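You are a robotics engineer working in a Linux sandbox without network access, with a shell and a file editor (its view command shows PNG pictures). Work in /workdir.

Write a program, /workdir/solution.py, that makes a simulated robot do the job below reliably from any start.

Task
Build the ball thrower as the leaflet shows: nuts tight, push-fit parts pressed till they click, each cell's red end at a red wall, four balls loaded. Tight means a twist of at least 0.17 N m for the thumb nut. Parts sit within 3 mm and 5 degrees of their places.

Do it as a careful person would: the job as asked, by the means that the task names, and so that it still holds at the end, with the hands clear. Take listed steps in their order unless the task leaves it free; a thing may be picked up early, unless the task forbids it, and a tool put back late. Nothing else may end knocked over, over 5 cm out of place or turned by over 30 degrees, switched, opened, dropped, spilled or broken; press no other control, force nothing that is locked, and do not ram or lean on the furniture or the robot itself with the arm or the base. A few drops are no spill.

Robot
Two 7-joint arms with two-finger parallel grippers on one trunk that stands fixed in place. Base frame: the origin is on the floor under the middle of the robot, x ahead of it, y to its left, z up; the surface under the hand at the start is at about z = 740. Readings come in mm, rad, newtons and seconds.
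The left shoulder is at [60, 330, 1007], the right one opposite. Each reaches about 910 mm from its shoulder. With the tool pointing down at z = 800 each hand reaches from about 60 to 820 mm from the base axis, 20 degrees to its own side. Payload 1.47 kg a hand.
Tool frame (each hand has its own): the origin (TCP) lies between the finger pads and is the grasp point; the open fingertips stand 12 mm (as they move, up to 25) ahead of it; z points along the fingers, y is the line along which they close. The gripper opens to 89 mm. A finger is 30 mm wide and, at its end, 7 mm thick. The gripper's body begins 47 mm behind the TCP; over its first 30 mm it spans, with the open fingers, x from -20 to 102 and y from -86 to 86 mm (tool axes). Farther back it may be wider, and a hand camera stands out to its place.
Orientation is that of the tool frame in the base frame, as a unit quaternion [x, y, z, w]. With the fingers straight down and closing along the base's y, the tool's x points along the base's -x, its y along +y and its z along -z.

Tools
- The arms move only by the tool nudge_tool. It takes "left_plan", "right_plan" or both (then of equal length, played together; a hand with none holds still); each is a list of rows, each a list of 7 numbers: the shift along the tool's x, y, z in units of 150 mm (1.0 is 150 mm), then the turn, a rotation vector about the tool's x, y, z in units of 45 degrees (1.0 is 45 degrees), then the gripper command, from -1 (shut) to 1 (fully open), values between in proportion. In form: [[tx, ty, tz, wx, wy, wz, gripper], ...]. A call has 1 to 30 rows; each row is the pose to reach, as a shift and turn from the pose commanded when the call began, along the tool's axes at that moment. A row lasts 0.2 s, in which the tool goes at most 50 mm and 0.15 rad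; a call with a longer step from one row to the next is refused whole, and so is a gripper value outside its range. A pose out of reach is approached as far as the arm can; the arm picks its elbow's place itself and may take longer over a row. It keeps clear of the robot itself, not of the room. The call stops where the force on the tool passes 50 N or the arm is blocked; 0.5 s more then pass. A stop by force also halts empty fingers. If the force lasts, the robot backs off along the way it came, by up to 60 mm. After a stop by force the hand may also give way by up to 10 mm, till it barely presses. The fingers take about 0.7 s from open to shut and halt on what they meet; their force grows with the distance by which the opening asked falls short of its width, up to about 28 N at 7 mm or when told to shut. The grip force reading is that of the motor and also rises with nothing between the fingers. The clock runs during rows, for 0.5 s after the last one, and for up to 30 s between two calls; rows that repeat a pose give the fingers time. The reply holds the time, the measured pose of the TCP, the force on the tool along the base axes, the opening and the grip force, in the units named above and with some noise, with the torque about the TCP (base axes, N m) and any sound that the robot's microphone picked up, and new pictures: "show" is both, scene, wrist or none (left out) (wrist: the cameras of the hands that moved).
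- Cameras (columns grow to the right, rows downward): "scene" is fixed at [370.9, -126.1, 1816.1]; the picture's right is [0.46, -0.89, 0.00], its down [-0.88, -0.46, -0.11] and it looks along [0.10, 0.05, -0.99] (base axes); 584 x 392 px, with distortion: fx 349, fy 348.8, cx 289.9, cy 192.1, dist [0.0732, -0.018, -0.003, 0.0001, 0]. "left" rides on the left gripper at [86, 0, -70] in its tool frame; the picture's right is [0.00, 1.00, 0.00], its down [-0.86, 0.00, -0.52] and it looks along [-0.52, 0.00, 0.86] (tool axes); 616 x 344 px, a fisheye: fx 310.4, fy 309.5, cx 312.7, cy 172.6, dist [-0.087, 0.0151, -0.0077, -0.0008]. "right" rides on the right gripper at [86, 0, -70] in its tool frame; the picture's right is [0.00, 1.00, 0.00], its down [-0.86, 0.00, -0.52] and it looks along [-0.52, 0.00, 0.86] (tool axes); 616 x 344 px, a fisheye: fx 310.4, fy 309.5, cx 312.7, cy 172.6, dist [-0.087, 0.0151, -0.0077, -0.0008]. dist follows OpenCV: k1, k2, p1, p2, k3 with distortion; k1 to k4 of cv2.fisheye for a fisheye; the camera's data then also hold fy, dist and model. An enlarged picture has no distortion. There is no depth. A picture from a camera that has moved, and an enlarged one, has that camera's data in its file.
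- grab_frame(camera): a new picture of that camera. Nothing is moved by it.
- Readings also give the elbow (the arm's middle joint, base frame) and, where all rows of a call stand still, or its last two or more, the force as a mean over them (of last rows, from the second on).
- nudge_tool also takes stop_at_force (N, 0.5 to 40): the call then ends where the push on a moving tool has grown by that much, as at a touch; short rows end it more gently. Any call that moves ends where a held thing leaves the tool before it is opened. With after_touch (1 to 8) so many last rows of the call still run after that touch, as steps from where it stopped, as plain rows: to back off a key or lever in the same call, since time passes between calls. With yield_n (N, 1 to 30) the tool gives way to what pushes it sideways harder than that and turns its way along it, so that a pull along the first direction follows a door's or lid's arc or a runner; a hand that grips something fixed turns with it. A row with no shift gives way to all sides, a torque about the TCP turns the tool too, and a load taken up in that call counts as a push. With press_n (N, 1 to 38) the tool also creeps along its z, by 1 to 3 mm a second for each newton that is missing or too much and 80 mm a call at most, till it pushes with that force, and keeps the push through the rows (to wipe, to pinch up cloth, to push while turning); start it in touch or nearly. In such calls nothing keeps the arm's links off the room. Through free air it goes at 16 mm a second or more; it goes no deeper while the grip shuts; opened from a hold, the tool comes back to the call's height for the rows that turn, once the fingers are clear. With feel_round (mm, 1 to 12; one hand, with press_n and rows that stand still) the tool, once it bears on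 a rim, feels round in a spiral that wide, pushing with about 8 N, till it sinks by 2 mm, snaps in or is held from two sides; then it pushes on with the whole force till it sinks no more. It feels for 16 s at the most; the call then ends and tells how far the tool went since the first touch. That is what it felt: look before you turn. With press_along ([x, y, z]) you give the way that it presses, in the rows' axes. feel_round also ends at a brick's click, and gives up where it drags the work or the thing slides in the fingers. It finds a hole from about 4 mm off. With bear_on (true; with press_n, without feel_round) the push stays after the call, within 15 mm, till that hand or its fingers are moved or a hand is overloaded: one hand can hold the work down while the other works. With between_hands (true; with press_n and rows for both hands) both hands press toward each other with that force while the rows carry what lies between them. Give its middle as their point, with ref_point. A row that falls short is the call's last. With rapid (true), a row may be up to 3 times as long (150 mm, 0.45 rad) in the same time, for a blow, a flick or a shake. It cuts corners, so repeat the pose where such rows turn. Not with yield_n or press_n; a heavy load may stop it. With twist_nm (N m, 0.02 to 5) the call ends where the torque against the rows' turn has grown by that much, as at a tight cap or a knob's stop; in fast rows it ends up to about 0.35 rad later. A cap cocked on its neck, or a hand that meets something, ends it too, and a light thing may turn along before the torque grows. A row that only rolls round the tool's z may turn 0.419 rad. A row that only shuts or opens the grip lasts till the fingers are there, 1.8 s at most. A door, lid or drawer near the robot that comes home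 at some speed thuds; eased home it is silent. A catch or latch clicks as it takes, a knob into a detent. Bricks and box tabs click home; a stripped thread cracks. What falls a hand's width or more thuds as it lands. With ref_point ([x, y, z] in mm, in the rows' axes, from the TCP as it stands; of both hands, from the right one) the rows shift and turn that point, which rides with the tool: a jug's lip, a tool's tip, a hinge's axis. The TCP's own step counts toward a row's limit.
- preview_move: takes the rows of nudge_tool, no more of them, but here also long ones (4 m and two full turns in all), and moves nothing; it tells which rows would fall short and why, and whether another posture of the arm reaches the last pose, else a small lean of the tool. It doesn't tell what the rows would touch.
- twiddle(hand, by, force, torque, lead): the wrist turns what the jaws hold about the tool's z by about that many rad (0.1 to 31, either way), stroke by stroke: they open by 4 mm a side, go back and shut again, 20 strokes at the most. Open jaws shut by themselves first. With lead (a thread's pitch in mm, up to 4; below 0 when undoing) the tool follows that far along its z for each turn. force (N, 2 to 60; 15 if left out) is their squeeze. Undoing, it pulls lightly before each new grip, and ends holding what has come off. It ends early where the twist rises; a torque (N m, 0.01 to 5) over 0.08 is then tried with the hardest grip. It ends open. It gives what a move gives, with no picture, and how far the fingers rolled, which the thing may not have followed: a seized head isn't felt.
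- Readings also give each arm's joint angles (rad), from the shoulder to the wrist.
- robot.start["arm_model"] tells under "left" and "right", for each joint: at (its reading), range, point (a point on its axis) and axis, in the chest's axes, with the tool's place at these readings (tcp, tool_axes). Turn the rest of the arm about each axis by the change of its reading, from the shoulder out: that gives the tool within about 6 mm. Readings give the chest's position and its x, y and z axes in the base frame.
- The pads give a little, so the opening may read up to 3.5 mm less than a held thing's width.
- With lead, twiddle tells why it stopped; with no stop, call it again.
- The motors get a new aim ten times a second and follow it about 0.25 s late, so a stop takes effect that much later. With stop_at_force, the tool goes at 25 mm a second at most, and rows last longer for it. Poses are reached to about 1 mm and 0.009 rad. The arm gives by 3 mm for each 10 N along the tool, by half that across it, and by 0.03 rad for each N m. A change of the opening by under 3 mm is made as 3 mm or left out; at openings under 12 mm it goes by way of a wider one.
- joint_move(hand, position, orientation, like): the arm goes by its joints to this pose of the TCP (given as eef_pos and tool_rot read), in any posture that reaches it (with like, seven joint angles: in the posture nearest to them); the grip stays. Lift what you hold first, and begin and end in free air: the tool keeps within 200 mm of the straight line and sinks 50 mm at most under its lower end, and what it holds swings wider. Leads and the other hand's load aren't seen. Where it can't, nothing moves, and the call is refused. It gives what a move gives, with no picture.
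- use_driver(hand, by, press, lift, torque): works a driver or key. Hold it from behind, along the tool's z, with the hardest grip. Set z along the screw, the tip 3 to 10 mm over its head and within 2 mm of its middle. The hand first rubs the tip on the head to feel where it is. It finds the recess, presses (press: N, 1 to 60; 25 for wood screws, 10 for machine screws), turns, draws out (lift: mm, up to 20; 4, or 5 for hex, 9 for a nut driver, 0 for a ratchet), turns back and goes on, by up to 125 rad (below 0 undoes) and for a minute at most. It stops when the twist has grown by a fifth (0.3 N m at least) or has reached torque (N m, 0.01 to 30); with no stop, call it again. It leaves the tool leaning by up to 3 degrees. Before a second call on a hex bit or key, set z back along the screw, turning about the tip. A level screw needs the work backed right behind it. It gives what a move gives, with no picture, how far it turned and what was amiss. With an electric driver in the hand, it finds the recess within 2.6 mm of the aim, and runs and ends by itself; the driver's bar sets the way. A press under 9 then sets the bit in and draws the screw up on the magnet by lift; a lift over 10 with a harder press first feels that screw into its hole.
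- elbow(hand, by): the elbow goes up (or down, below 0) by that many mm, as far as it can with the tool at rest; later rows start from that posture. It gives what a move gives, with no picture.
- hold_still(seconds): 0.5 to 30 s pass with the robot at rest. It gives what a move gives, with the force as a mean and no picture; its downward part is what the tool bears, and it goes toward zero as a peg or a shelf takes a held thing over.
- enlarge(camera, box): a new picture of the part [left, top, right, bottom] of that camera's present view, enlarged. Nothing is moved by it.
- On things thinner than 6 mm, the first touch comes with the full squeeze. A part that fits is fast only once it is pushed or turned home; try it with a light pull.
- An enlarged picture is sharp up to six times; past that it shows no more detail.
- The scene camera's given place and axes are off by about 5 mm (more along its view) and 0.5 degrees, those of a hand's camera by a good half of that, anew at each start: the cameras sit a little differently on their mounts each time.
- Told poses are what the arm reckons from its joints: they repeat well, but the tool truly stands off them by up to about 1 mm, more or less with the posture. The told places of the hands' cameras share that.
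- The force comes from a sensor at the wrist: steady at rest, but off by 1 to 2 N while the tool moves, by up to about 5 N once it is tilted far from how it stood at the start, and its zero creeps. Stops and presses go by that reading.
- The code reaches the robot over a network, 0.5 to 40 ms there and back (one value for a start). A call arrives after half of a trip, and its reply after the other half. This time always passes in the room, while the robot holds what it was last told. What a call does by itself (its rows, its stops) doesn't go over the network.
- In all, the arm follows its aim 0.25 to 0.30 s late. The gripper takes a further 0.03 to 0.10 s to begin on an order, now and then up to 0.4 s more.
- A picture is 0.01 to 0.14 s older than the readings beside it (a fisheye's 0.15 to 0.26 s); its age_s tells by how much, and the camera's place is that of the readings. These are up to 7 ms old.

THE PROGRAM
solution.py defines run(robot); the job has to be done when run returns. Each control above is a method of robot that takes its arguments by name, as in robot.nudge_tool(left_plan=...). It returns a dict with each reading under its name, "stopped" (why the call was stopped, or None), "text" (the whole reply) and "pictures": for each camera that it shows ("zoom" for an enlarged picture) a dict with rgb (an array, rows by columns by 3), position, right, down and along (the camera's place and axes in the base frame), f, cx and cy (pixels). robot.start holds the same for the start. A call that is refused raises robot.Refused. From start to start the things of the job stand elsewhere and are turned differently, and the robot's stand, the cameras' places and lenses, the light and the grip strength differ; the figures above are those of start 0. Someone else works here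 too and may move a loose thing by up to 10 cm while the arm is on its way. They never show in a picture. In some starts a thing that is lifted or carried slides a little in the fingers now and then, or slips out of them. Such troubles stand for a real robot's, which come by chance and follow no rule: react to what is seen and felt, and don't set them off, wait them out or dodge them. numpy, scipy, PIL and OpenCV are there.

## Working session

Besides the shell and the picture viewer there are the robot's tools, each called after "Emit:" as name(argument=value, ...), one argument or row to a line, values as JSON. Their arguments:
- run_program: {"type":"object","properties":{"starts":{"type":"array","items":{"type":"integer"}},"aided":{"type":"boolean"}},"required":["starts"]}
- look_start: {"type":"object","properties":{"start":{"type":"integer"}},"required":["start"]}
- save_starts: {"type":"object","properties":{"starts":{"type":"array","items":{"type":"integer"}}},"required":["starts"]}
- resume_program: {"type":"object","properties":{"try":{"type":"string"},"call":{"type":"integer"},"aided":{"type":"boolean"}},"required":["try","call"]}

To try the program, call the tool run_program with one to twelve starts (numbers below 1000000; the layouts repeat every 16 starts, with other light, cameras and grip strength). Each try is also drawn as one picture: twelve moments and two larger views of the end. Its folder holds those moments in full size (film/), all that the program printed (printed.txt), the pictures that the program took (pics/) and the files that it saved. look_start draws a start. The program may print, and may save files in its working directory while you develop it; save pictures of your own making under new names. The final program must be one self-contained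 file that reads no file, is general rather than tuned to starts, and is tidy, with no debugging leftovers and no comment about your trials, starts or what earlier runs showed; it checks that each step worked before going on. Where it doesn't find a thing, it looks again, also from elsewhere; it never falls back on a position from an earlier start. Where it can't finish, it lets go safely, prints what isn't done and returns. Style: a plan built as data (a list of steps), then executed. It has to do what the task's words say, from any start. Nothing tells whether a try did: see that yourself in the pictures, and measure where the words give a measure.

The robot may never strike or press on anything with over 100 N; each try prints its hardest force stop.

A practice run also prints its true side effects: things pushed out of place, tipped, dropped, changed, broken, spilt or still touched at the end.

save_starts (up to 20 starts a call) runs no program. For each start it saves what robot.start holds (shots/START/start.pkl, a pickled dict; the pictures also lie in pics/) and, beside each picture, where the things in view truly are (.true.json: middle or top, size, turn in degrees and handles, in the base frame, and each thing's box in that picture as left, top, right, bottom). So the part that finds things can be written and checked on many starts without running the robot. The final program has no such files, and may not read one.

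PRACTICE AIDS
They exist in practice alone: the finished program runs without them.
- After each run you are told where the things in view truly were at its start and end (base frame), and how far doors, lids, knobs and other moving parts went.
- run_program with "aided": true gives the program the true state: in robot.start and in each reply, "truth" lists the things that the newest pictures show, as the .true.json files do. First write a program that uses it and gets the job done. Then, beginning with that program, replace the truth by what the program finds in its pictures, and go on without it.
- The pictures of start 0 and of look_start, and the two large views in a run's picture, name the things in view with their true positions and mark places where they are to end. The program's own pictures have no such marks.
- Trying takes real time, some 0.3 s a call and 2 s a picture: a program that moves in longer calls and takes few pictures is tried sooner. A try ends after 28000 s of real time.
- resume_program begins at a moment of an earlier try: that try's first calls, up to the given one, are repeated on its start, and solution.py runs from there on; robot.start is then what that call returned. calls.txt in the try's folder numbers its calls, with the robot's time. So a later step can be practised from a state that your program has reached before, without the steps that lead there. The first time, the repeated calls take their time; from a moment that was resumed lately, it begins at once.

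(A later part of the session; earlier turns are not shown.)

```bash
cd /workdir; cat src/10_geometry.py src/20_shape.py src/25_parts.py src/27_kinds.py
```

```text
# ---------------------------------------------------------------- geometry

X, Y, Z = np.eye(3)


def unit(v):
    return v / (np.linalg.norm(v, axis=-1, keepdims=True) + 1e-12)


def dot(a, b):
    return (a * b).sum(-1)


def turn(axis, degrees):
    return Rotation.from_rotvec(np.asarray(axis, float) * np.radians(degrees)).as_matrix()


def angle_between(a, b):
    return np.degrees(np.arccos(np.clip(dot(unit(a), unit(b)), -1, 1)))


def wrap(degrees, period=360.0):
    return (degrees + period / 2) % period - period / 2


class Pose:
    """A frame, or an array of frames: its origin p (mm) and its axes, the columns of R."""

    def __init__(self, p=(0, 0, 0), R=np.eye(3)):
        self.p, self.R = np.array(p, float), np.array(R, float)

    @staticmethod
    def stack(poses):
        return Pose([pose.p for pose in poses], [pose.R for pose in poses])

    def __getitem__(self, index):
        return Pose(self.p[index], self.R[index])

    def __mul__(self, other):
        return Pose((self.R @ other.p[..., None])[..., 0] + self.p, self.R @ other.R)

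    def __call__(self, points):
        return np.asarray(points, float) @ self.R.T + self.p

    def inverse(self):
        return Pose(-self.R.T @ self.p, self.R.T)

    def shifted(self, by):
        return Pose(self.p + by, self.R)

    def raised(self, by):
        return self.shifted(by * Z)

    def changed(self, six, about):
        """Shifted by six[:3] and turned by six[3:] (rad) about a point, in the outer axes."""
        R = cv2.Rodrigues(np.asarray(six[3:], float))[0]
        return Pose(R @ (self.p - about) + about + six[:3], R @ self.R)

    def blend(self, other, share):
        spin = Rotation.from_matrix(self.R.T @ other.R).as_rotvec()
        return Pose(self.p + share * (other.p - self.p), self.R @ Rotation.from_rotvec(share * spin).as_matrix())

    def gap(self, other):
        """The distance (mm) and the angle (degrees) to another frame."""
        cosine = (np.trace(self.R.T @ other.R) - 1) / 2
        return float(np.linalg.norm(self.p - other.p)), float(np.degrees(np.arccos(np.clip(cosine, -1, 1))))

    @property
    def heading(self):
        return float(np.degrees(np.arctan2(self.R[1, 0], self.R[0, 0])))


# ---------------------------------------------------------------- shapes

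class Shape:
    """A part as boxes and turned bodies: its edges, its coloured skin and the room that it fills."""

    def __init__(self, step=2.0):
        self.step = step
        self.edges, self.skin, self.cones, self.boxes, self.tubes, self.balls = [], [], [], [], [], []

    def count(self, length, least=1):
        return max(least, int(length / self.step + 0.4137))

    def line(self, a, b):
        a, b = np.array(a, float), np.array(b, float)
        n = self.count(np.linalg.norm(b - a))
        points = a + np.outer((np.arange(n) + 0.5) / n, b - a)
        self.edges.append(np.hstack([points, np.tile(unit(b - a), (n, 1))]))
        return self

    def rectangle(self, x0, x1, y0, y1, z):
        corners = [(x0, y0, z), (x1, y0, z), (x1, y1, z), (x0, y1, z)]
        for a, b in zip(corners, corners[1:] + corners[:1]):
            self.line(a, b)
        return self

    def spokes(self, radius):
        n = self.count(2 * np.pi * radius, 12)
        a = (np.arange(n) + 0.5) * 2 * np.pi / n
        return np.stack([np.cos(a), np.sin(a), 0 * a], 1)

    def circle(self, radius, z, at=(0, 0)):
        out = self.spokes(radius)
        self.edges.append(np.hstack([out * radius + [*at, z], np.cross(Z, out)]))
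        return self

    def cover(self, points, normals, colour):
        self.skin.append((points, np.broadcast_to(normals, points.shape), colour))

    def box(self, x0, x1, y0, y1, z0, z1, colour, edges="tsb"):
        """edges: which of the top, side and bottom edges can be seen."""
        low, high = np.array([x0, y0, z0], float), np.array([x1, y1, z1], float)
        if "t" in edges:
            self.rectangle(x0, x1, y0, y1, z1)
        if "b" in edges:
            self.rectangle(x0, x1, y0, y1, z0)
        if "s" in edges:
            for x, y in itertools.product((x0, x1), (y0, y1)):
                self.line((x, y, z0), (x, y, z1))
        ticks = []
        for a, b in zip(low, high):
            n = self.count(b - a)
            ticks.append(a + (b - a) * (np.arange(n) + 0.5) / n)
        for axis, (sign, level) in itertools.product(range(3), ((-1, low), (1, high))):
            face = [[level[i]] if i == axis else ticks[i] for i in range(3)]
            self.cover(np.stack(np.meshgrid(*face), -1).reshape(-1, 3), sign * np.eye(3)[axis], colour)
        self.boxes.append((low, high))
        return self

    def pocket(self, x0, x1, y0, y1, z0, z1, wall, colour):
        """Four walls round a hollow."""
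        self.box(x0, x0 + wall, y0, y1, z0, z1, colour, "").box(x1 - wall, x1, y0, y1, z0, z1, colour, "")
        self.box(x0, x1, y0, y0 + wall, z0, z1, colour, "").box(x0, x1, y1 - wall, y1, z0, z1, colour, "")
        for x, y in itertools.product((x0, x1), (y0, y1)):
            self.line((x, y, z0), (x, y, z1))
        return self.rectangle(x0, x1, y0, y1, z0).rectangle(x0, x1, y0, y1, z1)

    def lathe(self, outline, colour, at=(0, 0), bore=0.0, rims=None, clear=False):
        """A turned body. outline: (radius, z) from the bottom up; rims: which of its corners show as edges."""
        outline, centre = np.array(outline, float), np.array([*at, 0.0])
        for i in range(len(outline)) if rims is None else rims:
            self.circle(*outline[i], at)
        path = np.vstack([(bore, outline[0, 1]), outline, (bore, outline[-1, 1])])
        for a, b in zip(path, path[1:]):
            n = self.count(np.linalg.norm(b - a))
            nr, nz = unit(np.array([b[1] - a[1], a[0] - b[0]]))
            for radius, z in a + np.outer((np.arange(n) + 0.5) / n, b - a):
                out = self.spokes(radius)
                self.cover(centre + out * radius + z * Z, out * nr + nz * Z, colour)
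                if b[1] - a[1] > 1.6:
                    self.cones.append((*at, z, radius, (b[0] - a[0]) / (b[1] - a[1])))
        for a, b in zip(outline, outline[1:]):
            cuts = np.linspace(a, b, int(abs(b[0] - a[0]) / 1.5) + 2)
            for (r0, z0), (r1, z1) in zip(cuts, cuts[1:]):
                self.tubes.append((*at, z0, z1, min(r0, r1), bore, clear))
        return self

    def sphere(self, radius, colour):
        a = np.linspace(0.1, np.pi - 0.1, 13)
        self.lathe(np.stack([radius * np.sin(a), -radius * np.cos(a)], 1), colour, rims=())
        self.cones = []
        self.balls.append(radius)
        return self

    def done(self):
        self.edges = np.vstack(self.edges) if self.edges else np.zeros((0, 6))
        self.cones = np.array(self.cones).reshape(-1, 5)
        self.points = np.vstack([s[0] for s in self.skin])
        self.normals = np.vstack([s[1] for s in self.skin])
        self.colours = np.concatenate([np.full(len(s[0]), s[2]) for s in self.skin])
        self.boxes, self.tubes = np.array(self.boxes).reshape(-1, 2, 3), np.array(self.tubes).reshape(-1, 7)
        self.low, self.high = self.points.min(0), self.points.max(0)
        self.middle, self.radius = (self.low + self.high) / 2, np.linalg.norm(self.high - self.low) / 2
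        return self

    def corners(self, margin=0.0):
        return np.array(list(itertools.product(*zip(self.low - margin, self.high + margin))))

    def distance(self, points):
        """How far each of the points (in the shape's frame) is from the solid; below 0 inside it."""
        q = points[:, None]
        x, y, z0, z1, radius, bore, _ = self.tubes.T
        r = np.hypot(q[..., 0] - x, q[..., 1] - y)
        off_tubes = np.stack([np.maximum(r - radius, np.where(bore > 0, bore - r, -radius)),
                              np.maximum(z0 - q[..., 2], q[..., 2] - z1)], -1)
        off_boxes = np.maximum(self.boxes[:, 0] - q, q - self.boxes[:, 1])
        return np.hstack([np.linalg.norm(np.maximum(off, 0), axis=-1) + np.minimum(off.max(-1), 0)
                          for off in (off_tubes, off_boxes)]).min(1)

    def hides(self, points, eye, play=0.15):
        """Which of the points (in the shape's frame) it hides from the eye."""
        q, way = points[:, None], (eye - points)[:, None] + 1e-9
        a, b = (self.boxes[:, 0] + play - q) / way, (self.boxes[:, 1] - play - q) / way
        gone = (np.maximum(np.minimum(a, b).max(-1), 0) < np.minimum(np.maximum(a, b).min(-1), 1)).any(1)
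        x, y, z0, z1, radius, bore, clear = self.tubes.T
        a, b = (z0 + play / 3 - q[..., 2]) / way[..., 2], (z1 - play / 3 - q[..., 2]) / way[..., 2]
        first, last = np.maximum(np.minimum(a, b), 0), np.minimum(np.maximum(a, b), 1)
        dx, dy, wx, wy = q[..., 0] - x, q[..., 1] - y, way[..., 0], way[..., 1]
        closest = np.clip(-(dx * wx + dy * wy) / (wx * wx + wy * wy), first, last)
        least, r0, r1 = (np.hypot(dx + t * wx, dy + t * wy) for t in (closest, first, last))
        return gone | ((first < last) & (least < radius - play) & (np.maximum(r0, r1) > bore + play) & (clear == 0)).any(1)

    def outline(self, eye):
        """Points and tangents of the edges and of the round bodies' contours, and which of them exist."""
        found, real = [self.edges], [np.ones(len(self.edges), bool)]
        x, y, z, radius, slope = self.cones.T
        cosine = (radius + slope * (eye[2] - z)) / (np.hypot(eye[0] - x, eye[1] - y) + 1e-6)
        for side in (-1, 1):
            a = np.arctan2(eye[1] - y, eye[0] - x) + side * np.arccos(np.clip(cosine, -1, 1))
            out = np.stack([np.cos(a), np.sin(a), 0 * a], 1)
            found.append(np.hstack([self.cones[:, :3] + out * radius[:, None], unit(out * slope[:, None] + Z)]))
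            real.append(abs(cosine) < 0.98)
        for radius in self.balls:
            far, way = np.linalg.norm(eye), unit(eye)
            across = unit(np.cross(way, [0.6, 0.8, 0.0]))
            out = self.spokes(radius) @ np.array([across, np.cross(way, across), way])
            ring = way * radius ** 2 / far + out * radius * np.sqrt(1 - (radius / far) ** 2)
            found.append(np.hstack([ring, np.cross(way, out)]))
            real.append(np.ones(len(out), bool))
        found = np.vstack(found)
        return found[:, :3], found[:, 3:], np.concatenate(real)


class Assembly:
    """A shape with others fixed to it, as far as pictures go: it has the edges of all, and the skin of the first."""

    def __init__(self, shape, fixed):
        self.members = [(shape, Pose()), *fixed]
        self.middle, self.points, self.normals, self.colours = shape.middle, shape.points, shape.normals, shape.colours

    def hides(self, points, eye):
        return hidden(points, eye, self.members)

    def outline(self, eye):
        found = []
        for shape, pose in self.members:
            points, tangents, real = shape.outline(pose.inverse()(eye))
            found.append((pose(points), tangents @ pose.R.T, real))
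        return [np.concatenate(each) for each in zip(*found)]


class Squashed:
    """A soft shape as it looks when it is squashed to a share of its width along one direction."""

    def __init__(self, shape, along, share):
        self.shape, self.middle = shape, shape.middle
        self.scale = np.eye(3) + (share - 1) * np.outer(along, along)

    def restored(self, points):
        return (points - self.middle) @ np.linalg.inv(self.scale) + self.middle

    def hides(self, points, eye):
        return self.shape.hides(self.restored(points), self.restored(eye))

    def outline(self, eye):
        points, tangents, real = self.shape.outline(self.restored(eye))
        return (points - self.middle) @ self.scale + self.middle, unit(tangents @ self.scale), real


def hidden(points, eye, solids):
    """Which points the solids, pairs of a shape and its pose, hide from the eye."""
    gone = np.zeros(len(points), bool)
    for shape, pose in solids:
        back = pose.inverse()
        gone[~gone] = shape.hides(back(points[~gone]), back(eye))
    return gone


def clearance(points, solids, enough=8.0):
    """The least distance from the points to the solids."""
    least = enough
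    for shape, pose in solids:
        local = pose.inverse()(points)
        near = local[((local > shape.low - least) & (local < shape.high + least)).all(1)]
        if len(near):
            least = min(least, shape.distance(near).min())
    return least


# ---------------------------------------------------------------- the kit's shapes (mm)
# Each has its origin under its middle. The base's x runs along the clamp plate, its y to the back.

ANY, WOOD, GREY, DARK, WHITE, RED, ORANGE, YELLOW, LIME, TEAL, BLUE, MAT = range(12)
DECK = 18.0     # the top of the base, over the mat
TABLE = 740.0   # the top of the table, over the floor


def base_shape():
    s = Shape(2.5).box(-119.3, 119.3, -84.5, 84.5, 3, DECK, WOOD, "t")
    for side in (-1, 1):
        cup = (side * 47.5, -50)
        s.lathe([(16, DECK), (16, 29.2)], GREY, cup, bore=12.6).circle(13.7, 29.2, cup).circle(12.6, DECK, cup)
        s.lathe([(2.9, DECK), (2.9, 63.9), (2, 65.1)], ANY, (side * 96, -50), rims=(2,))
    s.pocket(-18.45, 18.45, -12.45, 24.45, DECK, 26.55, 3.2, GREY).rectangle(-15.25, 15.25, -9.25, 21.25, DECK)
    s.pocket(-14.25, 14.25, 52.5, 70.55, DECK, 51.5, 2.5, GREY).rectangle(-12.7, 12.7, 54, 69, 51.5)
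    s.box(57.3, 98.7, 48.2, 54.2, DECK, 23.85, DARK).box(54.85, 101.15, 21.8, 27.8, DECK, 23.85, DARK)
    for y in (16, 56):
        s.box(-114, -42, y - 12, y + 12, DECK, 19.55, DARK, "tb")
        s.box(-114.1, -111.2, y - 9, y + 9, 19.55, 36.8, DARK, "ts").box(-44.7, -41.9, y - 9, y + 9, 19.55, 36.8, RED, "ts")
        for x, (a, b) in itertools.product((-102, -54), ((-12, -9.6), (9.6, 12))):
            s.box(x - 3, x + 3, y + a, y + b, 19.55, 30.8, DARK, "ts")
    return s.done()


def motor_shape():
    s = Shape(1.5).lathe([(12.1, 0), (12.1, 4.8)], DARK).lathe([(12.1, 4.8), (12.1, 30.3), (11.3, 31)], ANY, rims=(1, 2))
    s.lathe([(5.5, 31), (5.5, 49.6), (4.2, 50.8)], YELLOW, rims=(0, 1))
    return s.lathe([(4, 50.8), (4, 65.8), (2.8, 67)], YELLOW, rims=(1, 2)).done()


def spacer_shape():
    return Shape(1.2).lathe([(7.5, 0), (7.5, 31.2)], DARK, bore=3.3).circle(4.55, 31.2).circle(4.55, 0).done()


def plate_shape():
    s = Shape(2.5).box(-109, 109, -21, 21, 0.3, 4.7, WHITE)
    for side, z in itertools.product((-1, 1), (0.3, 4.7)):
        s.circle(6.8, z, (side * 47.5, 0)).circle(3.8, z, (side * 96, 0))
    return s.done()


def nut_shape():
    s = Shape(1.2).lathe([(7.5, 0), (7.5, 4.7)], ANY, bore=3.2, rims=(0,))
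    return s.lathe([(12.5, 4.7), (12.5, 14.75)], RED, bore=3.2).circle(3.3, 14.75).done()


def wheel_shape():
    s = Shape(2).lathe([(25.8, 0), (28, 2.7), (28, 18.9), (25.8, 21.6)], DARK, bore=20.8, rims=(1, 2, 3))
    s.lathe([(20.8, 0), (20.8, 21.6)], YELLOW, bore=4.2)
    return s.circle(19.35, 21.6).circle(8, 21.8).circle(5.45, 21.8).done()


def cell_shape():
    """Its z runs along it, from its middle to the red end."""
    s = Shape(1.5).lathe([(8.6, -32.1), (9.15, -31.55), (9.15, 21)], TEAL, rims=(0, 2)).circle(5.05, -32.3)
    return s.lathe([(9.15, 21), (9.15, 31.55), (8.6, 32.1)], RED, rims=(1,)).done()


def pegs_shape():
    """The pegs that keep a cell from rolling on the mat; x runs along the cell."""
    s = Shape()
    for x, y in itertools.product((-22, 22), (-10, 10)):
        s.box(x - 3, x + 3, y - 3, y + 3, 0, 5.5, DARK, "")
    return s.done()


def board_shape():
    s = Shape(1.5).box(-23, 23, -15, 15, 8.2, 9.6, RED)
    s.box(-19.1, 19.1, 11.8, 14.5, 0, 8.2, DARK, "sb").box(-21.55, 21.55, -14.5, -11.8, 0, 8.2, DARK, "sb")
    s.box(-22, -8, -14, 14, 9.6, 21.6, DARK).box(3.55, 16.45, -6.45, 6.45, 9.6, 17.6, ANY)
    return s.lathe([(3, 17.6), (3, 29.4), (2, 30.4)], ANY, (10, 0), rims=(1, 2)).done()


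def knob_shape():
    return Shape(1.2).lathe([(9.55, 0), (9.55, 15.9), (8.4, 17)], WHITE).circle(3.3, 0).done()


def servo_shape():
    s = Shape(1.2).box(-11.5, 11.5, -6, 6, 0, 22, BLUE)
    s.box(-16, -11.5, -6, 6, 16, 17.8, BLUE).box(11.5, 16, -6, 6, 16, 17.8, BLUE)
    s.lathe([(5.8, 22), (5.8, 26.2)], BLUE, (-5.5, 0)).lathe([(3.5, 26.2), (3.5, 30.7)], WHITE, (-5.5, 0))
    return s.box(-2.5, 18.5, -2.5, 2.5, 29.2, 30.6, WHITE, "t").done()


def feeder_shape():
    s = Shape(2.5).box(-15, 15, -15, 15, 0, 36.5, ORANGE, "sb").box(-25, 25, -28, 24.8, 36.5, 39, ORANGE)
    s.box(-25, -21.6, -18, 24.8, 39, 83.4, ORANGE, "ts").box(21.6, 25, -18, 24.8, 39, 83.4, ORANGE, "ts")
    s.box(-21.6, 21.6, 21.8, 24.8, 39, 50.2, ORANGE, "t").box(-21.6, 21.6, 21.8, 24.8, 64, 83.4, ORANGE, "tb")
    s.lathe([(26.95, 83.4), (26.95, 89.4)], ORANGE, bore=21.3, rims=(0,))
    return s.lathe([(26.95, 89.4), (26.95, 99.4)], ORANGE, bore=23.9, rims=(1,)).circle(25.4, 99.4).circle(23.9, 89.4).done()


def tube_shape():
    s = Shape(2.5).lathe([(23.55, 0), (23.55, 99.5)], ANY, bore=21.3, rims=(0,), clear=True)
    return s.lathe([(24.4, 99.5), (28.95, 119.5)], BLUE, bore=21.3).circle(21.1, 99.5).circle(26.65, 119.5).done()


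def ball_shape():
    """Its origin is its middle."""
    return Shape(2).sphere(20, LIME).done()


def finger_reach(opening):
    """How far the fingertips stand ahead of the TCP at that opening."""
    return np.sqrt(55 ** 2 - (opening / 2 - 8.9) ** 2) - 30


@functools.lru_cache(maxsize=None)
def hand_shape(opening, whole=True):
    """The gripper in the tool frame: its fingers, and if whole also the links, the body and the camera."""
    s, tip, half = Shape(3 if whole else 1.2), finger_reach(opening), opening / 2
    knee = 86 - 0.36 * (89 - opening)
    for side in (-1, 1):
        def piece(width, y0, y1, z0, z1):
            s.box(-width, width, *sorted((side * y0, side * y1)), z0, z1, DARK, "")

        piece(15.6, half + 0.1, half + 6.5, tip - 37, tip - 0.6)
        piece(8, half + 6.5, half + 13.5, tip - 37, tip - 8)
        piece(13, half + 3, half + 18, tip - 60, tip - 37)
        if whole:
            piece(10, half + 18, half + 27, tip - 70, tip - 47)
            piece(10, half + 27, half + 37, tip - 75, tip - 55)
            piece(8, 40, knee, tip - 90, tip - 62)
        s.line((-15, side * half, tip - 33), (-15, side * half, tip - 3))
        s.line((-13, side * half, tip - 0.6), (13, side * half, tip - 0.6))
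        for y in (1.85, 6.6):
            s.line((16.45, side * (half + y), tip - 35), (16.45, side * (half + y), tip - 4))
        s.line((15.3, side * (half + 2), tip - 0.45), (15.3, side * (half + 6.4), tip - 0.45))
    if whole:
        s.step = 6
        s.box(-21, 31, -51, 51, -80, -45, WHITE, "").box(-55, 38, -51, 51, -160, -78, WHITE, "")
        s.box(73, 111, -16, 16, -100, -61, DARK, "").box(38, 80, -7, 7, -125, -88, DARK, "")
    return s.done()


@dataclass(frozen=True)
class Grip:
    """The pads close on the point, width apart, along the part's y turned by spin; their tips pass it by one of depths."""
    width: float
    point: tuple
    depths: tuple
    spin: float = 0


@dataclass(eq=False)
class Kind:
    """A kind of part. Its first grip is the one to fit it with; the others serve to stand it up."""
    name: str
    shape: Shape
    colour: int
    usual: float               # the share of its edges that a good picture bears out
    grips: tuple = ()
    period: float = 0          # the turn about its z after which it looks the same; 0 if it is round
    reversible: bool = False   # whether it looks the same upside down

    @property
    def upright(self):
        """How it is turned in the thrower, against the base."""
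        return turn(Y, 90) if self is CELL else np.eye(3)

    @property
    def coloured(self):
        """The middle of the skin that has its main colour."""
        return self.shape.points[self.shape.colours == self.colour].mean(0)

    def tilt(self, R):
        """How far that turn tips it from how it is in the thrower (degrees)."""
        tilt = abs(angle_between(R[2], Z) - angle_between(self.upright[2], Z))
        return 0.0 if self is BALL else min(tilt, 180 - tilt) if self.reversible else tilt

    def likenesses(self, pose):
        """The poses in which it looks as it does at this one."""
        poses = [pose * Pose(R=turn(Z, spin)) for spin in np.arange(0, 360, self.period or 15)]
        return poses + [each * self.reversal for each in poses if self.reversible]

    @property
    def reversal(self):
        return Pose(2 * self.shape.middle * Z, turn(X, 180))

    def nearest(self, pose, other):
        """Of the poses in which it looks as it does at pose, the one nearest to the other."""
        if self.reversible and pose.R[:, 2] @ other.R[:, 2] < 0:
            pose = pose * self.reversal
        R = pose.R.T @ other.R
        spin = np.degrees(np.arctan2(R[1, 0] - R[0, 1], R[0, 0] + R[1, 1]))
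        return pose * Pose(R=R if self is BALL else turn(Z, spin - wrap(spin, self.period) if self.period else spin))


PEGS = pegs_shape()
BASE = Kind("base", base_shape(), WOOD, 0.52, period=360)
PLATE = Kind("clamp plate", plate_shape(), WHITE, 0.7, (Grip(42, (0, 0, 2.5), (7, 4, 1.5)),), 180, True)
FEEDER = Kind("feeder", feeder_shape(), ORANGE, 0.6,
              (Grip(54, (0, 0, 91), (10, 6)), Grip(54, (0, 0, 91), (10, 6), 90),
               Grip(30, (0, 0, 22), (10, 6)), Grip(30, (0, 0, 22), (10, 6), 90)), 360)
TUBE = Kind("tube", tube_shape(), BLUE, 0.68,
            (Grip(58, (0, 0, 117.5), (14, 10)), Grip(47, (0, 0, 75), (10, 6)), Grip(47, (0, 0, 25), (10, 6))))
WHEEL = Kind("flywheel", wheel_shape(), YELLOW, 0.5, (Grip(56, (0, 0, 10.8), (7.5, 4, 1)),), reversible=True)
BALL = Kind("ball", ball_shape(), LIME, 0.7, (Grip(40, (0, 0, 0), (8, 5)),))
CELL = Kind("cell", cell_shape(), TEAL, 0.7, (Grip(18.3, (0, 0, 0), (6, 3, 1)), Grip(18.3, (0, 0, 15), (6, 3)),
                                              Grip(18.3, (0, 0, -15), (6, 3))))
BOARD = Kind("control board", board_shape(), RED, 0.5, (Grip(30, (0, 0, 9), (2,)), Grip(46, (0, 0, 9), (6, 3), 90)), 360)
MOTOR = Kind("motor", motor_shape(), YELLOW, 0.52, (Grip(24, (0, 0, 22), (8, 5, 2)),))
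SERVO = Kind("servo", servo_shape(), BLUE, 0.55,
             (Grip(12, (-2, 0, 21), (3.5, 1)), Grip(12, (0, 0, 13), (5, 2)), Grip(32, (0, 0, 17), (5, 2), 90)), 360)
NUT = Kind("thumb nut", nut_shape(), RED, 0.65, (Grip(25, (0, 0, 9.7), (6, 3, 1)),))
KNOB = Kind("knob", knob_shape(), WHITE, 0.5, (Grip(19.1, (0, 0, 11), (6, 3)), Grip(19.1, (0, 0, 8), (3, 1))))
SPACER = Kind("spacer", spacer_shape(), DARK, 0.66, (Grip(15, (0, 0, 22), (10, 5, 2)),), reversible=True)
KINDS = (BASE, PLATE, FEEDER, TUBE, WHEEL, BALL, CELL, BOARD, MOTOR, SERVO, NUT, KNOB, SPACER)  # the largest first


# ---------------------------------------------------------------- the leaflet

@dataclass(eq=False)
class Step:
    """One part to fit, and its place on the base."""
    name: str
    kind: Kind
    place: tuple
    finish: str          # how it gets home: it rests, is screwed, is pushed in the grip, is pressed by the fingertips, or drops
    entry: float = 0     # how far over its place it first meets its seat
    inside: float = 15   # below this height it has found its way in
    top: tuple = ()      # where fingertips can press on it: x and z from its place, and how far apart they are
    fall: float = 0      # how far over its place it is let go

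    @property
    def seat(self):
        return Pose(self.place, self.kind.upright)

    @property
    def handover(self):
        return self.seat.raised(self.fall)


TIGHT = 0.28   # N m, with some to spare over what the thumb nuts need

PLAN = [
    Step("left motor", MOTOR, (-47.5, -50, DECK), "rest", 12, 3),
    Step("right motor", MOTOR, (47.5, -50, DECK), "rest", 12, 3),
    Step("left spacer", SPACER, (-96, -50, DECK), "rest", 47, 3),
    Step("right spacer", SPACER, (96, -50, DECK), "rest", 47, 3),
    Step("clamp plate", PLATE, (0, -50, 49), "rest", 36, 2.5),
    Step("left thumb nut", NUT, (-96, -50, 54), "screw", 11, 8.3),
    Step("right thumb nut", NUT, (96, -50, 54), "screw", 11, 8.3),
    Step("left flywheel", WHEEL, (-47.5, -50, 67), "push", 18, 8, (0, 21.6, 36)),
    Step("right flywheel", WHEEL, (47.5, -50, 67), "push", 18, 8, (0, 21.6, 36)),
    Step("front cell", CELL, (-78, 16, 29), "push", 17, 7.5, (0, 9.2, 0)),
    Step("back cell", CELL, (-78, 56, 29), "push", 17, 7.5, (0, 9.2, 0)),
    Step("control board", BOARD, (78, 38, DECK), "push", 6, 3.5, (10, 30.4, 0)),
    Step("knob", KNOB, (88, 38, 36.5), "push", 12, 6, (0, 17, 0)),
    Step("servo", SERVO, (0, 61.5, 44.8), "push", 7.5, 4, (-2, 30.7, 0)),
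    Step("feeder", FEEDER, (0, 6, DECK), "press", 9, 5, (0, 99.4, 43)),
    Step("tube", TUBE, (0, 6, 107.9), "press", 10, 6, (0, 119.5, 46)),
    Step("first ball", BALL, (0, 6, 77), "drop", fall=162),
    Step("second ball", BALL, (0, 6, 117), "drop", fall=122),
    Step("third ball", BALL, (0, 6, 157), "drop", fall=82),
    Step("fourth ball", BALL, (0, 6, 197), "drop", fall=42),
]
```

```bash
cd /workdir; cat src/00_head.py src/30_view.py src/32_fit.py src/34_find.py
```

```text
"""Builds the ball thrower as its leaflet shows."""
import functools
import itertools
from dataclasses import dataclass, field

import cv2
import numpy as np
from scipy.spatial.transform import Rotation


# ---------------------------------------------------------------- pictures

# Each colour against the mat's: the logs of red / green, of blue / green and of the brightness, with their spreads.
TINTS = {WOOD: ((0.45, -0.02, 0.55), (0.12, 0.1, 0.35)), GREY: ((0.31, 0.24, -0.15), (0.13, 0.11, 0.4)),
         DARK: ((0.25, 0.19, -0.95), (0.2, 0.13, 0.4)), WHITE: ((0.25, 0.22, 0.8), (0.11, 0.09, 0.35)),
         RED: ((1.1, 0.2, 0.3), (0.3, 0.15, 0.5)), ORANGE: ((0.93, -0.6, 0.4), (0.2, 0.22, 0.5)),
         YELLOW: ((0.38, -0.75, 0.3), (0.15, 0.3, 0.5)), LIME: ((-0.07, -0.5, 0.5), (0.13, 0.17, 0.4)),
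         TEAL: ((-0.52, 0.27, 0.3), (0.2, 0.13, 0.45)), BLUE: ((-0.05, 0.85, 0.2), (0.28, 0.25, 0.55)),
         MAT: ((0.0, 0.0, -0.1), (0.07, 0.06, 0.35))}


class View:
    """One picture and its camera; told is where the robot says that the camera was, mount corrects that."""

    def __init__(self, picture, mount=Pose(), mat=(-0.24, -0.2, 4.5)):
        self.rgb = np.ascontiguousarray(picture["rgb"])
        axes = np.stack([picture[k] for k in ("right", "down", "along")], 1)
        self.told = Pose(picture["position"], Rotation.from_matrix(axes).as_matrix())
        self.camera = self.told * mount
        self.focal = np.array([picture["f"], picture.get("fy", picture["f"])], float)
        self.centre = np.array([picture["cx"], picture["cy"]], float)
        self.model, self.dist = picture.get("model"), picture.get("dist")
        self.size = np.array(self.rgb.shape[1::-1])
        self.smooth = {}
        logs = np.log(self.blurred(0.7 if self.model else 1.5) + 8)
        self.tones = np.dstack([logs[..., 0] - logs[..., 1], logs[..., 2] - logs[..., 1], logs.max(-1)])
        self.mat, some = np.array(mat), self.tones[::4, ::4].reshape(-1, 3)
        for _ in range(4):
            green = np.linalg.norm(some[:, :2] - self.mat[:2], axis=1) < 0.13
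            if green.mean() > 0.02:
                self.mat = np.median(some[green], 0)

    def gains(self):
        """For each colour and pixel, from -1 to 1: whether the pixel has that colour rather than another."""
        tones = np.moveaxis(self.tones - np.float32(self.mat), -1, 0).copy()
        likely = np.zeros((MAT + 1, *tones.shape[1:]), np.float32)
        for colour, (means, spreads) in TINTS.items():
            likely[colour] = np.exp(-0.5 * sum(((tone - mean) / spread) ** 2 for tone, mean, spread in zip(tones, means, spreads)))
        rivals = likely.sum(0) - likely + 0.012
        for colour, kin in ((GREY, DARK), (DARK, GREY), (YELLOW, ORANGE), (ORANGE, YELLOW), (WHITE, GREY)):
            rivals[colour] -= 0.9 * likely[kin]
        gains = (likely - rivals) / (likely + rivals)
        gains[ANY] = -0.3 * gains[MAT]
        return gains

    def sample(self, maps, points, layer=0):
        """The maps' values where these points appear; 0 outside the picture."""
        pixels = self.project(points)
        u, v = np.moveaxis(np.clip(pixels + 0.5, 0, self.size - 1).astype(int), -1, 0)
        return maps.reshape(-1, *self.size[::-1])[layer, v, u] * self.within(pixels, 0)

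    def project(self, points, camera=None):
        camera = camera or self.camera
        q = (points - camera.p) @ camera.R
        if self.model == "fisheye":
            r = np.hypot(q[..., 0], q[..., 1]) + 1e-9
            t = np.arctan2(r, q[..., 2])
            bent = t * np.polyval([*self.dist[::-1], 1], np.minimum(t, 1.15) ** 2)
            flat = q[..., :2] * (np.where(t < 1.15, bent, 50) / r)[..., None]
        else:
            flat = q[..., :2] / np.maximum(q[..., 2:], 1e-3)
            if self.model:
                flat = flat * np.polyval([self.dist[1], self.dist[0], 1], np.minimum((flat ** 2).sum(-1), 1.5))[..., None]
        return flat * self.focal + self.centre

    def within(self, pixels, margin=3):
        return ((pixels > margin) & (pixels < self.size - 1 - margin)).all(-1)

    def scale(self, point):
        """Pixels for a millimetre at that point."""
        return self.focal[0] / np.linalg.norm(point - self.camera.p)

    def blurred(self, sigma):
        sigma = max(0.7, round(sigma * 2) / 2)
        if sigma not in self.smooth:
            self.smooth[sigma] = cv2.GaussianBlur(self.rgb.astype(np.float32), (0, 0), sigma)
        return self.smooth[sigma]

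    def steps(self, pixels, normals, reach, sigma):
        """Offsets along the normals (px), and how sharply the colour changes there."""
        pitch = max(0.5, sigma / 2)
        offsets = np.arange(-np.ceil(reach / pitch) - 2, np.ceil(reach / pitch) + 3) * pitch
        profile = 0
        for aside in (-1.5 * sigma, 0, 1.5 * sigma):
            at = (pixels + aside * normals[:, ::-1] * [1, -1])[:, None] + offsets[:, None] * normals[:, None]
            profile = profile + cv2.remap(self.blurred(sigma), at.astype(np.float32), None, cv2.INTER_LINEAR,
                                          borderMode=cv2.BORDER_REPLICATE)
        change = (profile[:, 2:] - profile[:, :-2]) / (profile.mean(1, keepdims=True) + 75)
        return offsets[1:-1], np.linalg.norm(change, axis=-1) * max(sigma, 1) / (2 * pitch)


def edge_points(view, shape, pose, others, most=700):
    """The shape's edge points that the view can see (in the shape's frame), with their tangents."""
    points, tangents, seen = shape.outline(pose.inverse()(view.camera.p))
    index = np.flatnonzero(seen & view.within(view.project(pose(points)), 6))
    index = index[::len(index) // (2 * most) + 1]
    index = index[~hidden(pose(points[index]), view.camera.p, [(shape, pose), *others])]
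    return points[index], tangents[index]


def edges_across(view, pixels, normals, scale, reach, keep):
    """The sharpest edges within reach along each normal: their offsets (mm) and how plain they are (0 to 1)."""
    offsets, sharp = view.steps(pixels, normals, reach * scale, float(np.clip(0.2 * scale, 0.7, 2.0)))
    a, b, c = sharp[:, :-2], sharp[:, 1:-1], sharp[:, 2:]
    height = np.where((b >= a) & (b > c), b, 0)
    place = offsets[1:-1] + np.clip(0.5 * (a - c) / (a - 2 * b + c - 1e-9), -0.5, 0.5) * (offsets[1] - offsets[0])
    best = np.argsort(-height, 1)[:, :keep]
    height = np.take_along_axis(height, best, 1)
    plain = 0.7 * np.clip((height - 0.012) / 0.03, 0, 1) + 0.3 * np.clip((height - 0.04) / 0.1, 0, 1)
    return np.take_along_axis(place, best, 1) / scale, plain


def best_state(slopes, places, plain, state, reach):
    """Searches for the state (in units of the spread) that lays the most model edges on picture edges."""
    chance = np.random.default_rng(0)
    grid = np.arange(-reach - 1, reach + 1.01, 0.08)
    rows, tried = np.arange(len(slopes)), state[None]
    for blur, stride, children in ((0.9, 0.5 * reach, 1500), (0.8, 0.8, 40), (0.6, 0.6, 40), (0.45, 0.4, 40),
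                                   (0.3, 0.25, 40), (0.25, 0.15, 40)):
        table = (plain[..., None] * np.exp(-0.5 * ((grid - places[..., None]) / blur) ** 2)).max(1)
        table[:, [0, -1]] = 0
        shape = np.linalg.cholesky(np.linalg.inv(np.eye(6) + 2 * slopes.T @ slopes / (len(slopes) * stride ** 2)))
        steps = chance.standard_normal((children, len(tried), 6)) @ shape.T
        tried = np.vstack([tried, (tried + steps).reshape(-1, 6)])
        index = np.clip(((tried - state) @ slopes.T - grid[0]) / 0.08 + 0.5, 0, len(grid) - 1).astype(int)
        merit = table[rows, index].mean(1) - 0.006 * (tried ** 2).sum(1)
        tried = tried[np.argsort(-merit)[:16]]
    return tried[0]


def fit(view, shape, guess, spread, others=(), reach=4.0, axes=np.eye(3), start=None):
    """Fits a shape's edges to a picture. spread: the guess's likely error along (mm) and about (degrees) the axes.

    Returns the pose and the share of the edges that the picture bears out.
    """
    spread = np.r_[spread[:3], np.radians(spread[3:])]
    both, about = np.kron(np.eye(2), axes), guess(shape.middle)
    state, weights = np.zeros(6), np.zeros(1)
    if start is not None:
        state = both.T @ np.r_[start(shape.middle) - about, Rotation.from_matrix(start.R @ guess.R.T).as_rotvec()] / spread

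    def posed(state):
        return guess.changed(both @ (state * spread), about)

    for wide in (reach, 0, 0) if reach < 2.5 else (reach, 1.5, 0, 0):
        pose = posed(state)
        points, tangents = edge_points(view, shape, pose, others, 250 if wide else 700)
        if len(points) < 12:
            return pose, 0.0
        pixels, scale = view.project(pose(points)), view.scale(pose(points).mean(0))
        normals = unit(view.project(pose(points + 0.1 * tangents)) - pixels)[:, ::-1] * [1, -1]
        slopes = np.stack([((view.project(posed(state + nudge)(points)) - pixels) * normals).sum(1)
                           for nudge in 0.01 * np.eye(6)], 1) / (0.01 * scale)
        places, plain = edges_across(view, pixels, normals, scale, wide + 1, 6 if wide else 3)
        if wide:
            state = best_state(slopes, places, plain, state, wide)
            continue
        first, blur = state, max(0.17, 0.6 / scale)
        for _ in range(5):
            misses = places - (slopes @ (state - first))[:, None]
            merit = plain / (1 + (misses / blur) ** 2) ** 2
            weights, misses = merit.max(1), misses[np.arange(len(misses)), merit.argmax(1)]
            trust = weights / (0.25 * blur) ** 2 * min(1.0, 40 / (weights.sum() + 1e-9))
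            state = state + np.linalg.solve(slopes.T @ (slopes * trust[:, None]) + np.eye(6),
                                            slopes.T @ (trust * misses) - state)
    return posed(state), float(weights.mean())


# ---------------------------------------------------------------- finding parts by their colours

def resting(shape, R, at, level):
    """The shape turned by R, with its middle over the point at and its lowest point on the level."""
    lowest = (shape.points @ R[2]).min()
    return Pose([*(at[:2] - (R @ shape.middle)[:2]), level - lowest], R)


@functools.lru_cache(maxsize=None)
def rests(kind):
    """The turns in which a part can lie on a flat top, the one that it has in the thrower first."""
    points = kind.shape.points - kind.shape.points.mean(0)
    chance, found = np.random.default_rng(0), [kind.upright]
    for up in (Z, -Z, X, -X, Y, -Y) if kind.period else (Z, -Z, X):
        for stride in np.repeat((0.1, 0.05, 0.02, 0.005), 3):
            tried = unit(np.vstack([up, up + stride * chance.standard_normal((30, 3)) * (1, bool(kind.period), 1)]))
            up = tried[np.argmax((points @ tried.T).min(0))]
        if all(angle_between(up, R[2]) > 25 for R in found) and kind is not BALL:
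            found.append(Rotation.align_vectors([Z], [up])[0].as_matrix())
    return found


def laid_flat(kind, pose, eye, level):
    """The pose in which it would lie flat on the level and look nearly the same from the eye, or None."""
    if kind is BALL:
        pose = Pose(pose.p)
    for up in (R[2] for R in rests(kind)):
        if not kind.period:
            up = np.r_[unit(pose.R[2, :2]) * np.hypot(*up[:2]), up[2]]
        if angle_between(up, pose.R[2]) < 15:
            R, middle = Rotation.align_vectors([Z], [pose.R @ up])[0].as_matrix() @ pose.R, pose(kind.shape.middle)
            height = resting(kind.shape, R, middle, level)(kind.shape.middle)[2]
            return resting(kind.shape, R, eye + (middle - eye) * (height - eye[2]) / (middle[2] - eye[2]), level)
    return None


def unexplained(view, solids):
    """The view's gain for every colour, less what the known solids account for."""
    gains, known = view.gains, np.zeros(view.size[::-1], bool)
    for shape, pose in solids:
        points = pose(shape.points)
        pixels = view.project(points)
        inside = view.within(pixels, -10)
        if inside.any():
            reach = (shape.step + 1.5) * view.scale(points[inside].mean(0)) + 1
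            for colour in set(shape.colours[inside]):
                dots = np.ones(known.shape, np.uint8)
                dots[tuple(np.clip(pixels[inside & (shape.colours == colour)], 0, view.size - 1).astype(int).T[::-1])] = 0
                known |= (cv2.distanceTransform(dots, cv2.DIST_L2, 3) < reach) & (gains[colour] > -0.5)
    return np.where(known, np.minimum(gains, 0), gains)


def colour_spots(view, gains, kind, grid, count):
    """Those points of the grid at which the part's main colour shows most, the best first."""
    if not len(grid):
        return []
    area = (kind.shape.colours == kind.colour).sum() * kind.shape.step ** 2
    radius = np.sqrt(area / 4 / np.pi)
    blur = 0.45 * radius * view.scale(grid[np.argmin(np.linalg.norm(grid - view.camera.p, axis=1))])
    merit = view.sample(cv2.GaussianBlur(np.maximum(gains[kind.colour], 0), (0, 0), blur), grid)
    merit *= view.sample(gains[kind.colour], grid) > 0
    spots = []
    while len(spots) < count and merit.max() > 0.12:
        spots.append(grid[merit.argmax()])
        merit[np.linalg.norm(grid - spots[-1], axis=1) < max(1.5 * radius, kind.shape.radius)] = 0
    return spots


@functools.lru_cache(maxsize=None)
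def aspects(kind):
    """Some of a part's skin about its middle, directions all round, and how much of each bit shows from each."""
    shape, k = kind.shape, np.arange(160) + 0.5
    up, round_about = 1 - 2 * k / len(k), k * np.pi * (3 - 5 ** 0.5)
    ways = np.stack([np.sqrt(1 - up ** 2) * np.cos(round_about), np.sqrt(1 - up ** 2) * np.sin(round_about), up], 1)
    some = np.random.default_rng(0).choice(len(shape.points), 1500 if kind is BASE else 600)
    points, normals = shape.points[some], shape.normals[some]
    shown = np.array([np.maximum(normals @ way, 0) * ~shape.hides(points + 0.3 * normals, 2000 * way) for way in ways])
    kept = shown[up > 0.5 if kind is BASE else up > -1].max(0) > 0.3
    return points[kept] - shape.middle, shape.colours[some][kept], ways, shown[:, kept] / shown.sum(1).mean()


def colour_poses(view, gains, kind, spot, turns, levels, loose=False):
    """Poses that explain the colours round a spot, the best first, each with how well its colours show (-1 to 1).

    A loose part may lean any way and lie at any height.
    """
    shape, eye, chance = kind.shape, view.camera.p, np.random.default_rng(0)
    points, colours, ways, shown = aspects(kind)
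    anchors, ray = points[colours == kind.colour], unit(spot - eye)
    starts = [resting(shape, turn(Z, yaw) @ R, spot, level) for R in turns for level in levels
              for yaw in range(0, 360 if kind.period or loose or abs(R[2, 2]) < 0.9 else 1, 45)]
    R, p = np.array([pose.R for pose in starts])[:, None], np.array([pose(shape.middle) for pose in starts])[:, None]
    for stride, children in ((1, 80), (0.7, 30), (0.5, 30), (0.3, 30), (0.2, 30), (0.1, 30), (0.05, 30)):
        dice = chance.standard_normal((len(R), children, 7)) * stride
        dice[:, 0] = 0
        twist = dice[..., :3] * (0.35 * loose, 0.35 * loose, 0.3)
        R = Rotation.from_rotvec(twist.reshape(-1, 3)).as_matrix().reshape(*twist.shape, 3) @ R
        if stride == 1:
            anchor = (R @ anchors[chance.integers(len(anchors), size=R.shape[:2])][..., None])[..., 0]
            p = eye + ray * ((p + anchor - eye)[..., 2:] / ray[2]) - anchor
        p = p + 0.3 * min(shape.radius, 80) * dice[..., 3:6] * (stride < 1, stride < 1, 0) + 15 * loose * dice[..., 6:] * ray
        weight = shown[(np.einsum("abij,abi->abj", R, eye - p) @ ways.T).argmax(-1)]
        total = dot(weight, view.sample(gains, p[:, :, None] + points @ np.swapaxes(R, -1, -2), colours))
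        merit = total * (np.linalg.norm(spot - eye) / np.linalg.norm(p - eye, axis=-1)) ** 2
        share = total / (weight @ np.where(colours == ANY, 0.15, 1))
        best = merit.argmax(1)
        merit, share, R, p = (each[np.arange(len(best)), best] for each in (merit, share, R, p))
        order = np.argsort(-merit)[:max(8, len(merit) * 2 // 3)]
        share, R, p = share[order], R[order, None], p[order, None]
    found = []
    for value, R, p in zip(share, R[:, 0], p[:, 0]):
        pose = Pose(p - R @ shape.middle, R)
        if all(np.any(np.greater(kind.nearest(other, pose).gap(pose), (5, 15))) for _, other in found):
            found.append((value, pose))
    return found


def agreement(view, shape, pose, others):
    """The share of the shape's skin in view that has its colour there, and the share of it that is in view."""
    some = np.flatnonzero(shape.colours != ANY)
    some = some[::len(some) // 1200 + 1]
    points = pose(shape.points[some])
    weight = np.maximum((shape.normals[some] @ pose.R.T * unit(view.camera.p - points)).sum(1) - 0.15, 0)
    weight[weight > 0] *= ~hidden(points[weight > 0], view.camera.p, [(shape, pose)])
    whole = weight.sum() + 1e-9
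    weight *= view.within(view.project(points))
    weight[weight > 0] *= ~hidden(points[weight > 0], view.camera.p, others)
    gains = view.sample(view.gains, points, shape.colours[some])
    return float(weight @ (gains + 1) / 2 / (weight.sum() + 1e-9)), float(weight.sum() / whole)


def greenness(view, middle, others):
    """How green the picture is where a ball with that middle would show, be it through the tube's haze."""
    points = middle + BALL.shape.points[BALL.shape.normals @ unit(view.camera.p - middle) > 0.7]
    points = points[view.within(view.project(points)) & ~hidden(points, view.camera.p, others)]
    return -float(np.median(view.sample(view.tones[..., :2].sum(-1), points))) if len(points) else np.nan
```

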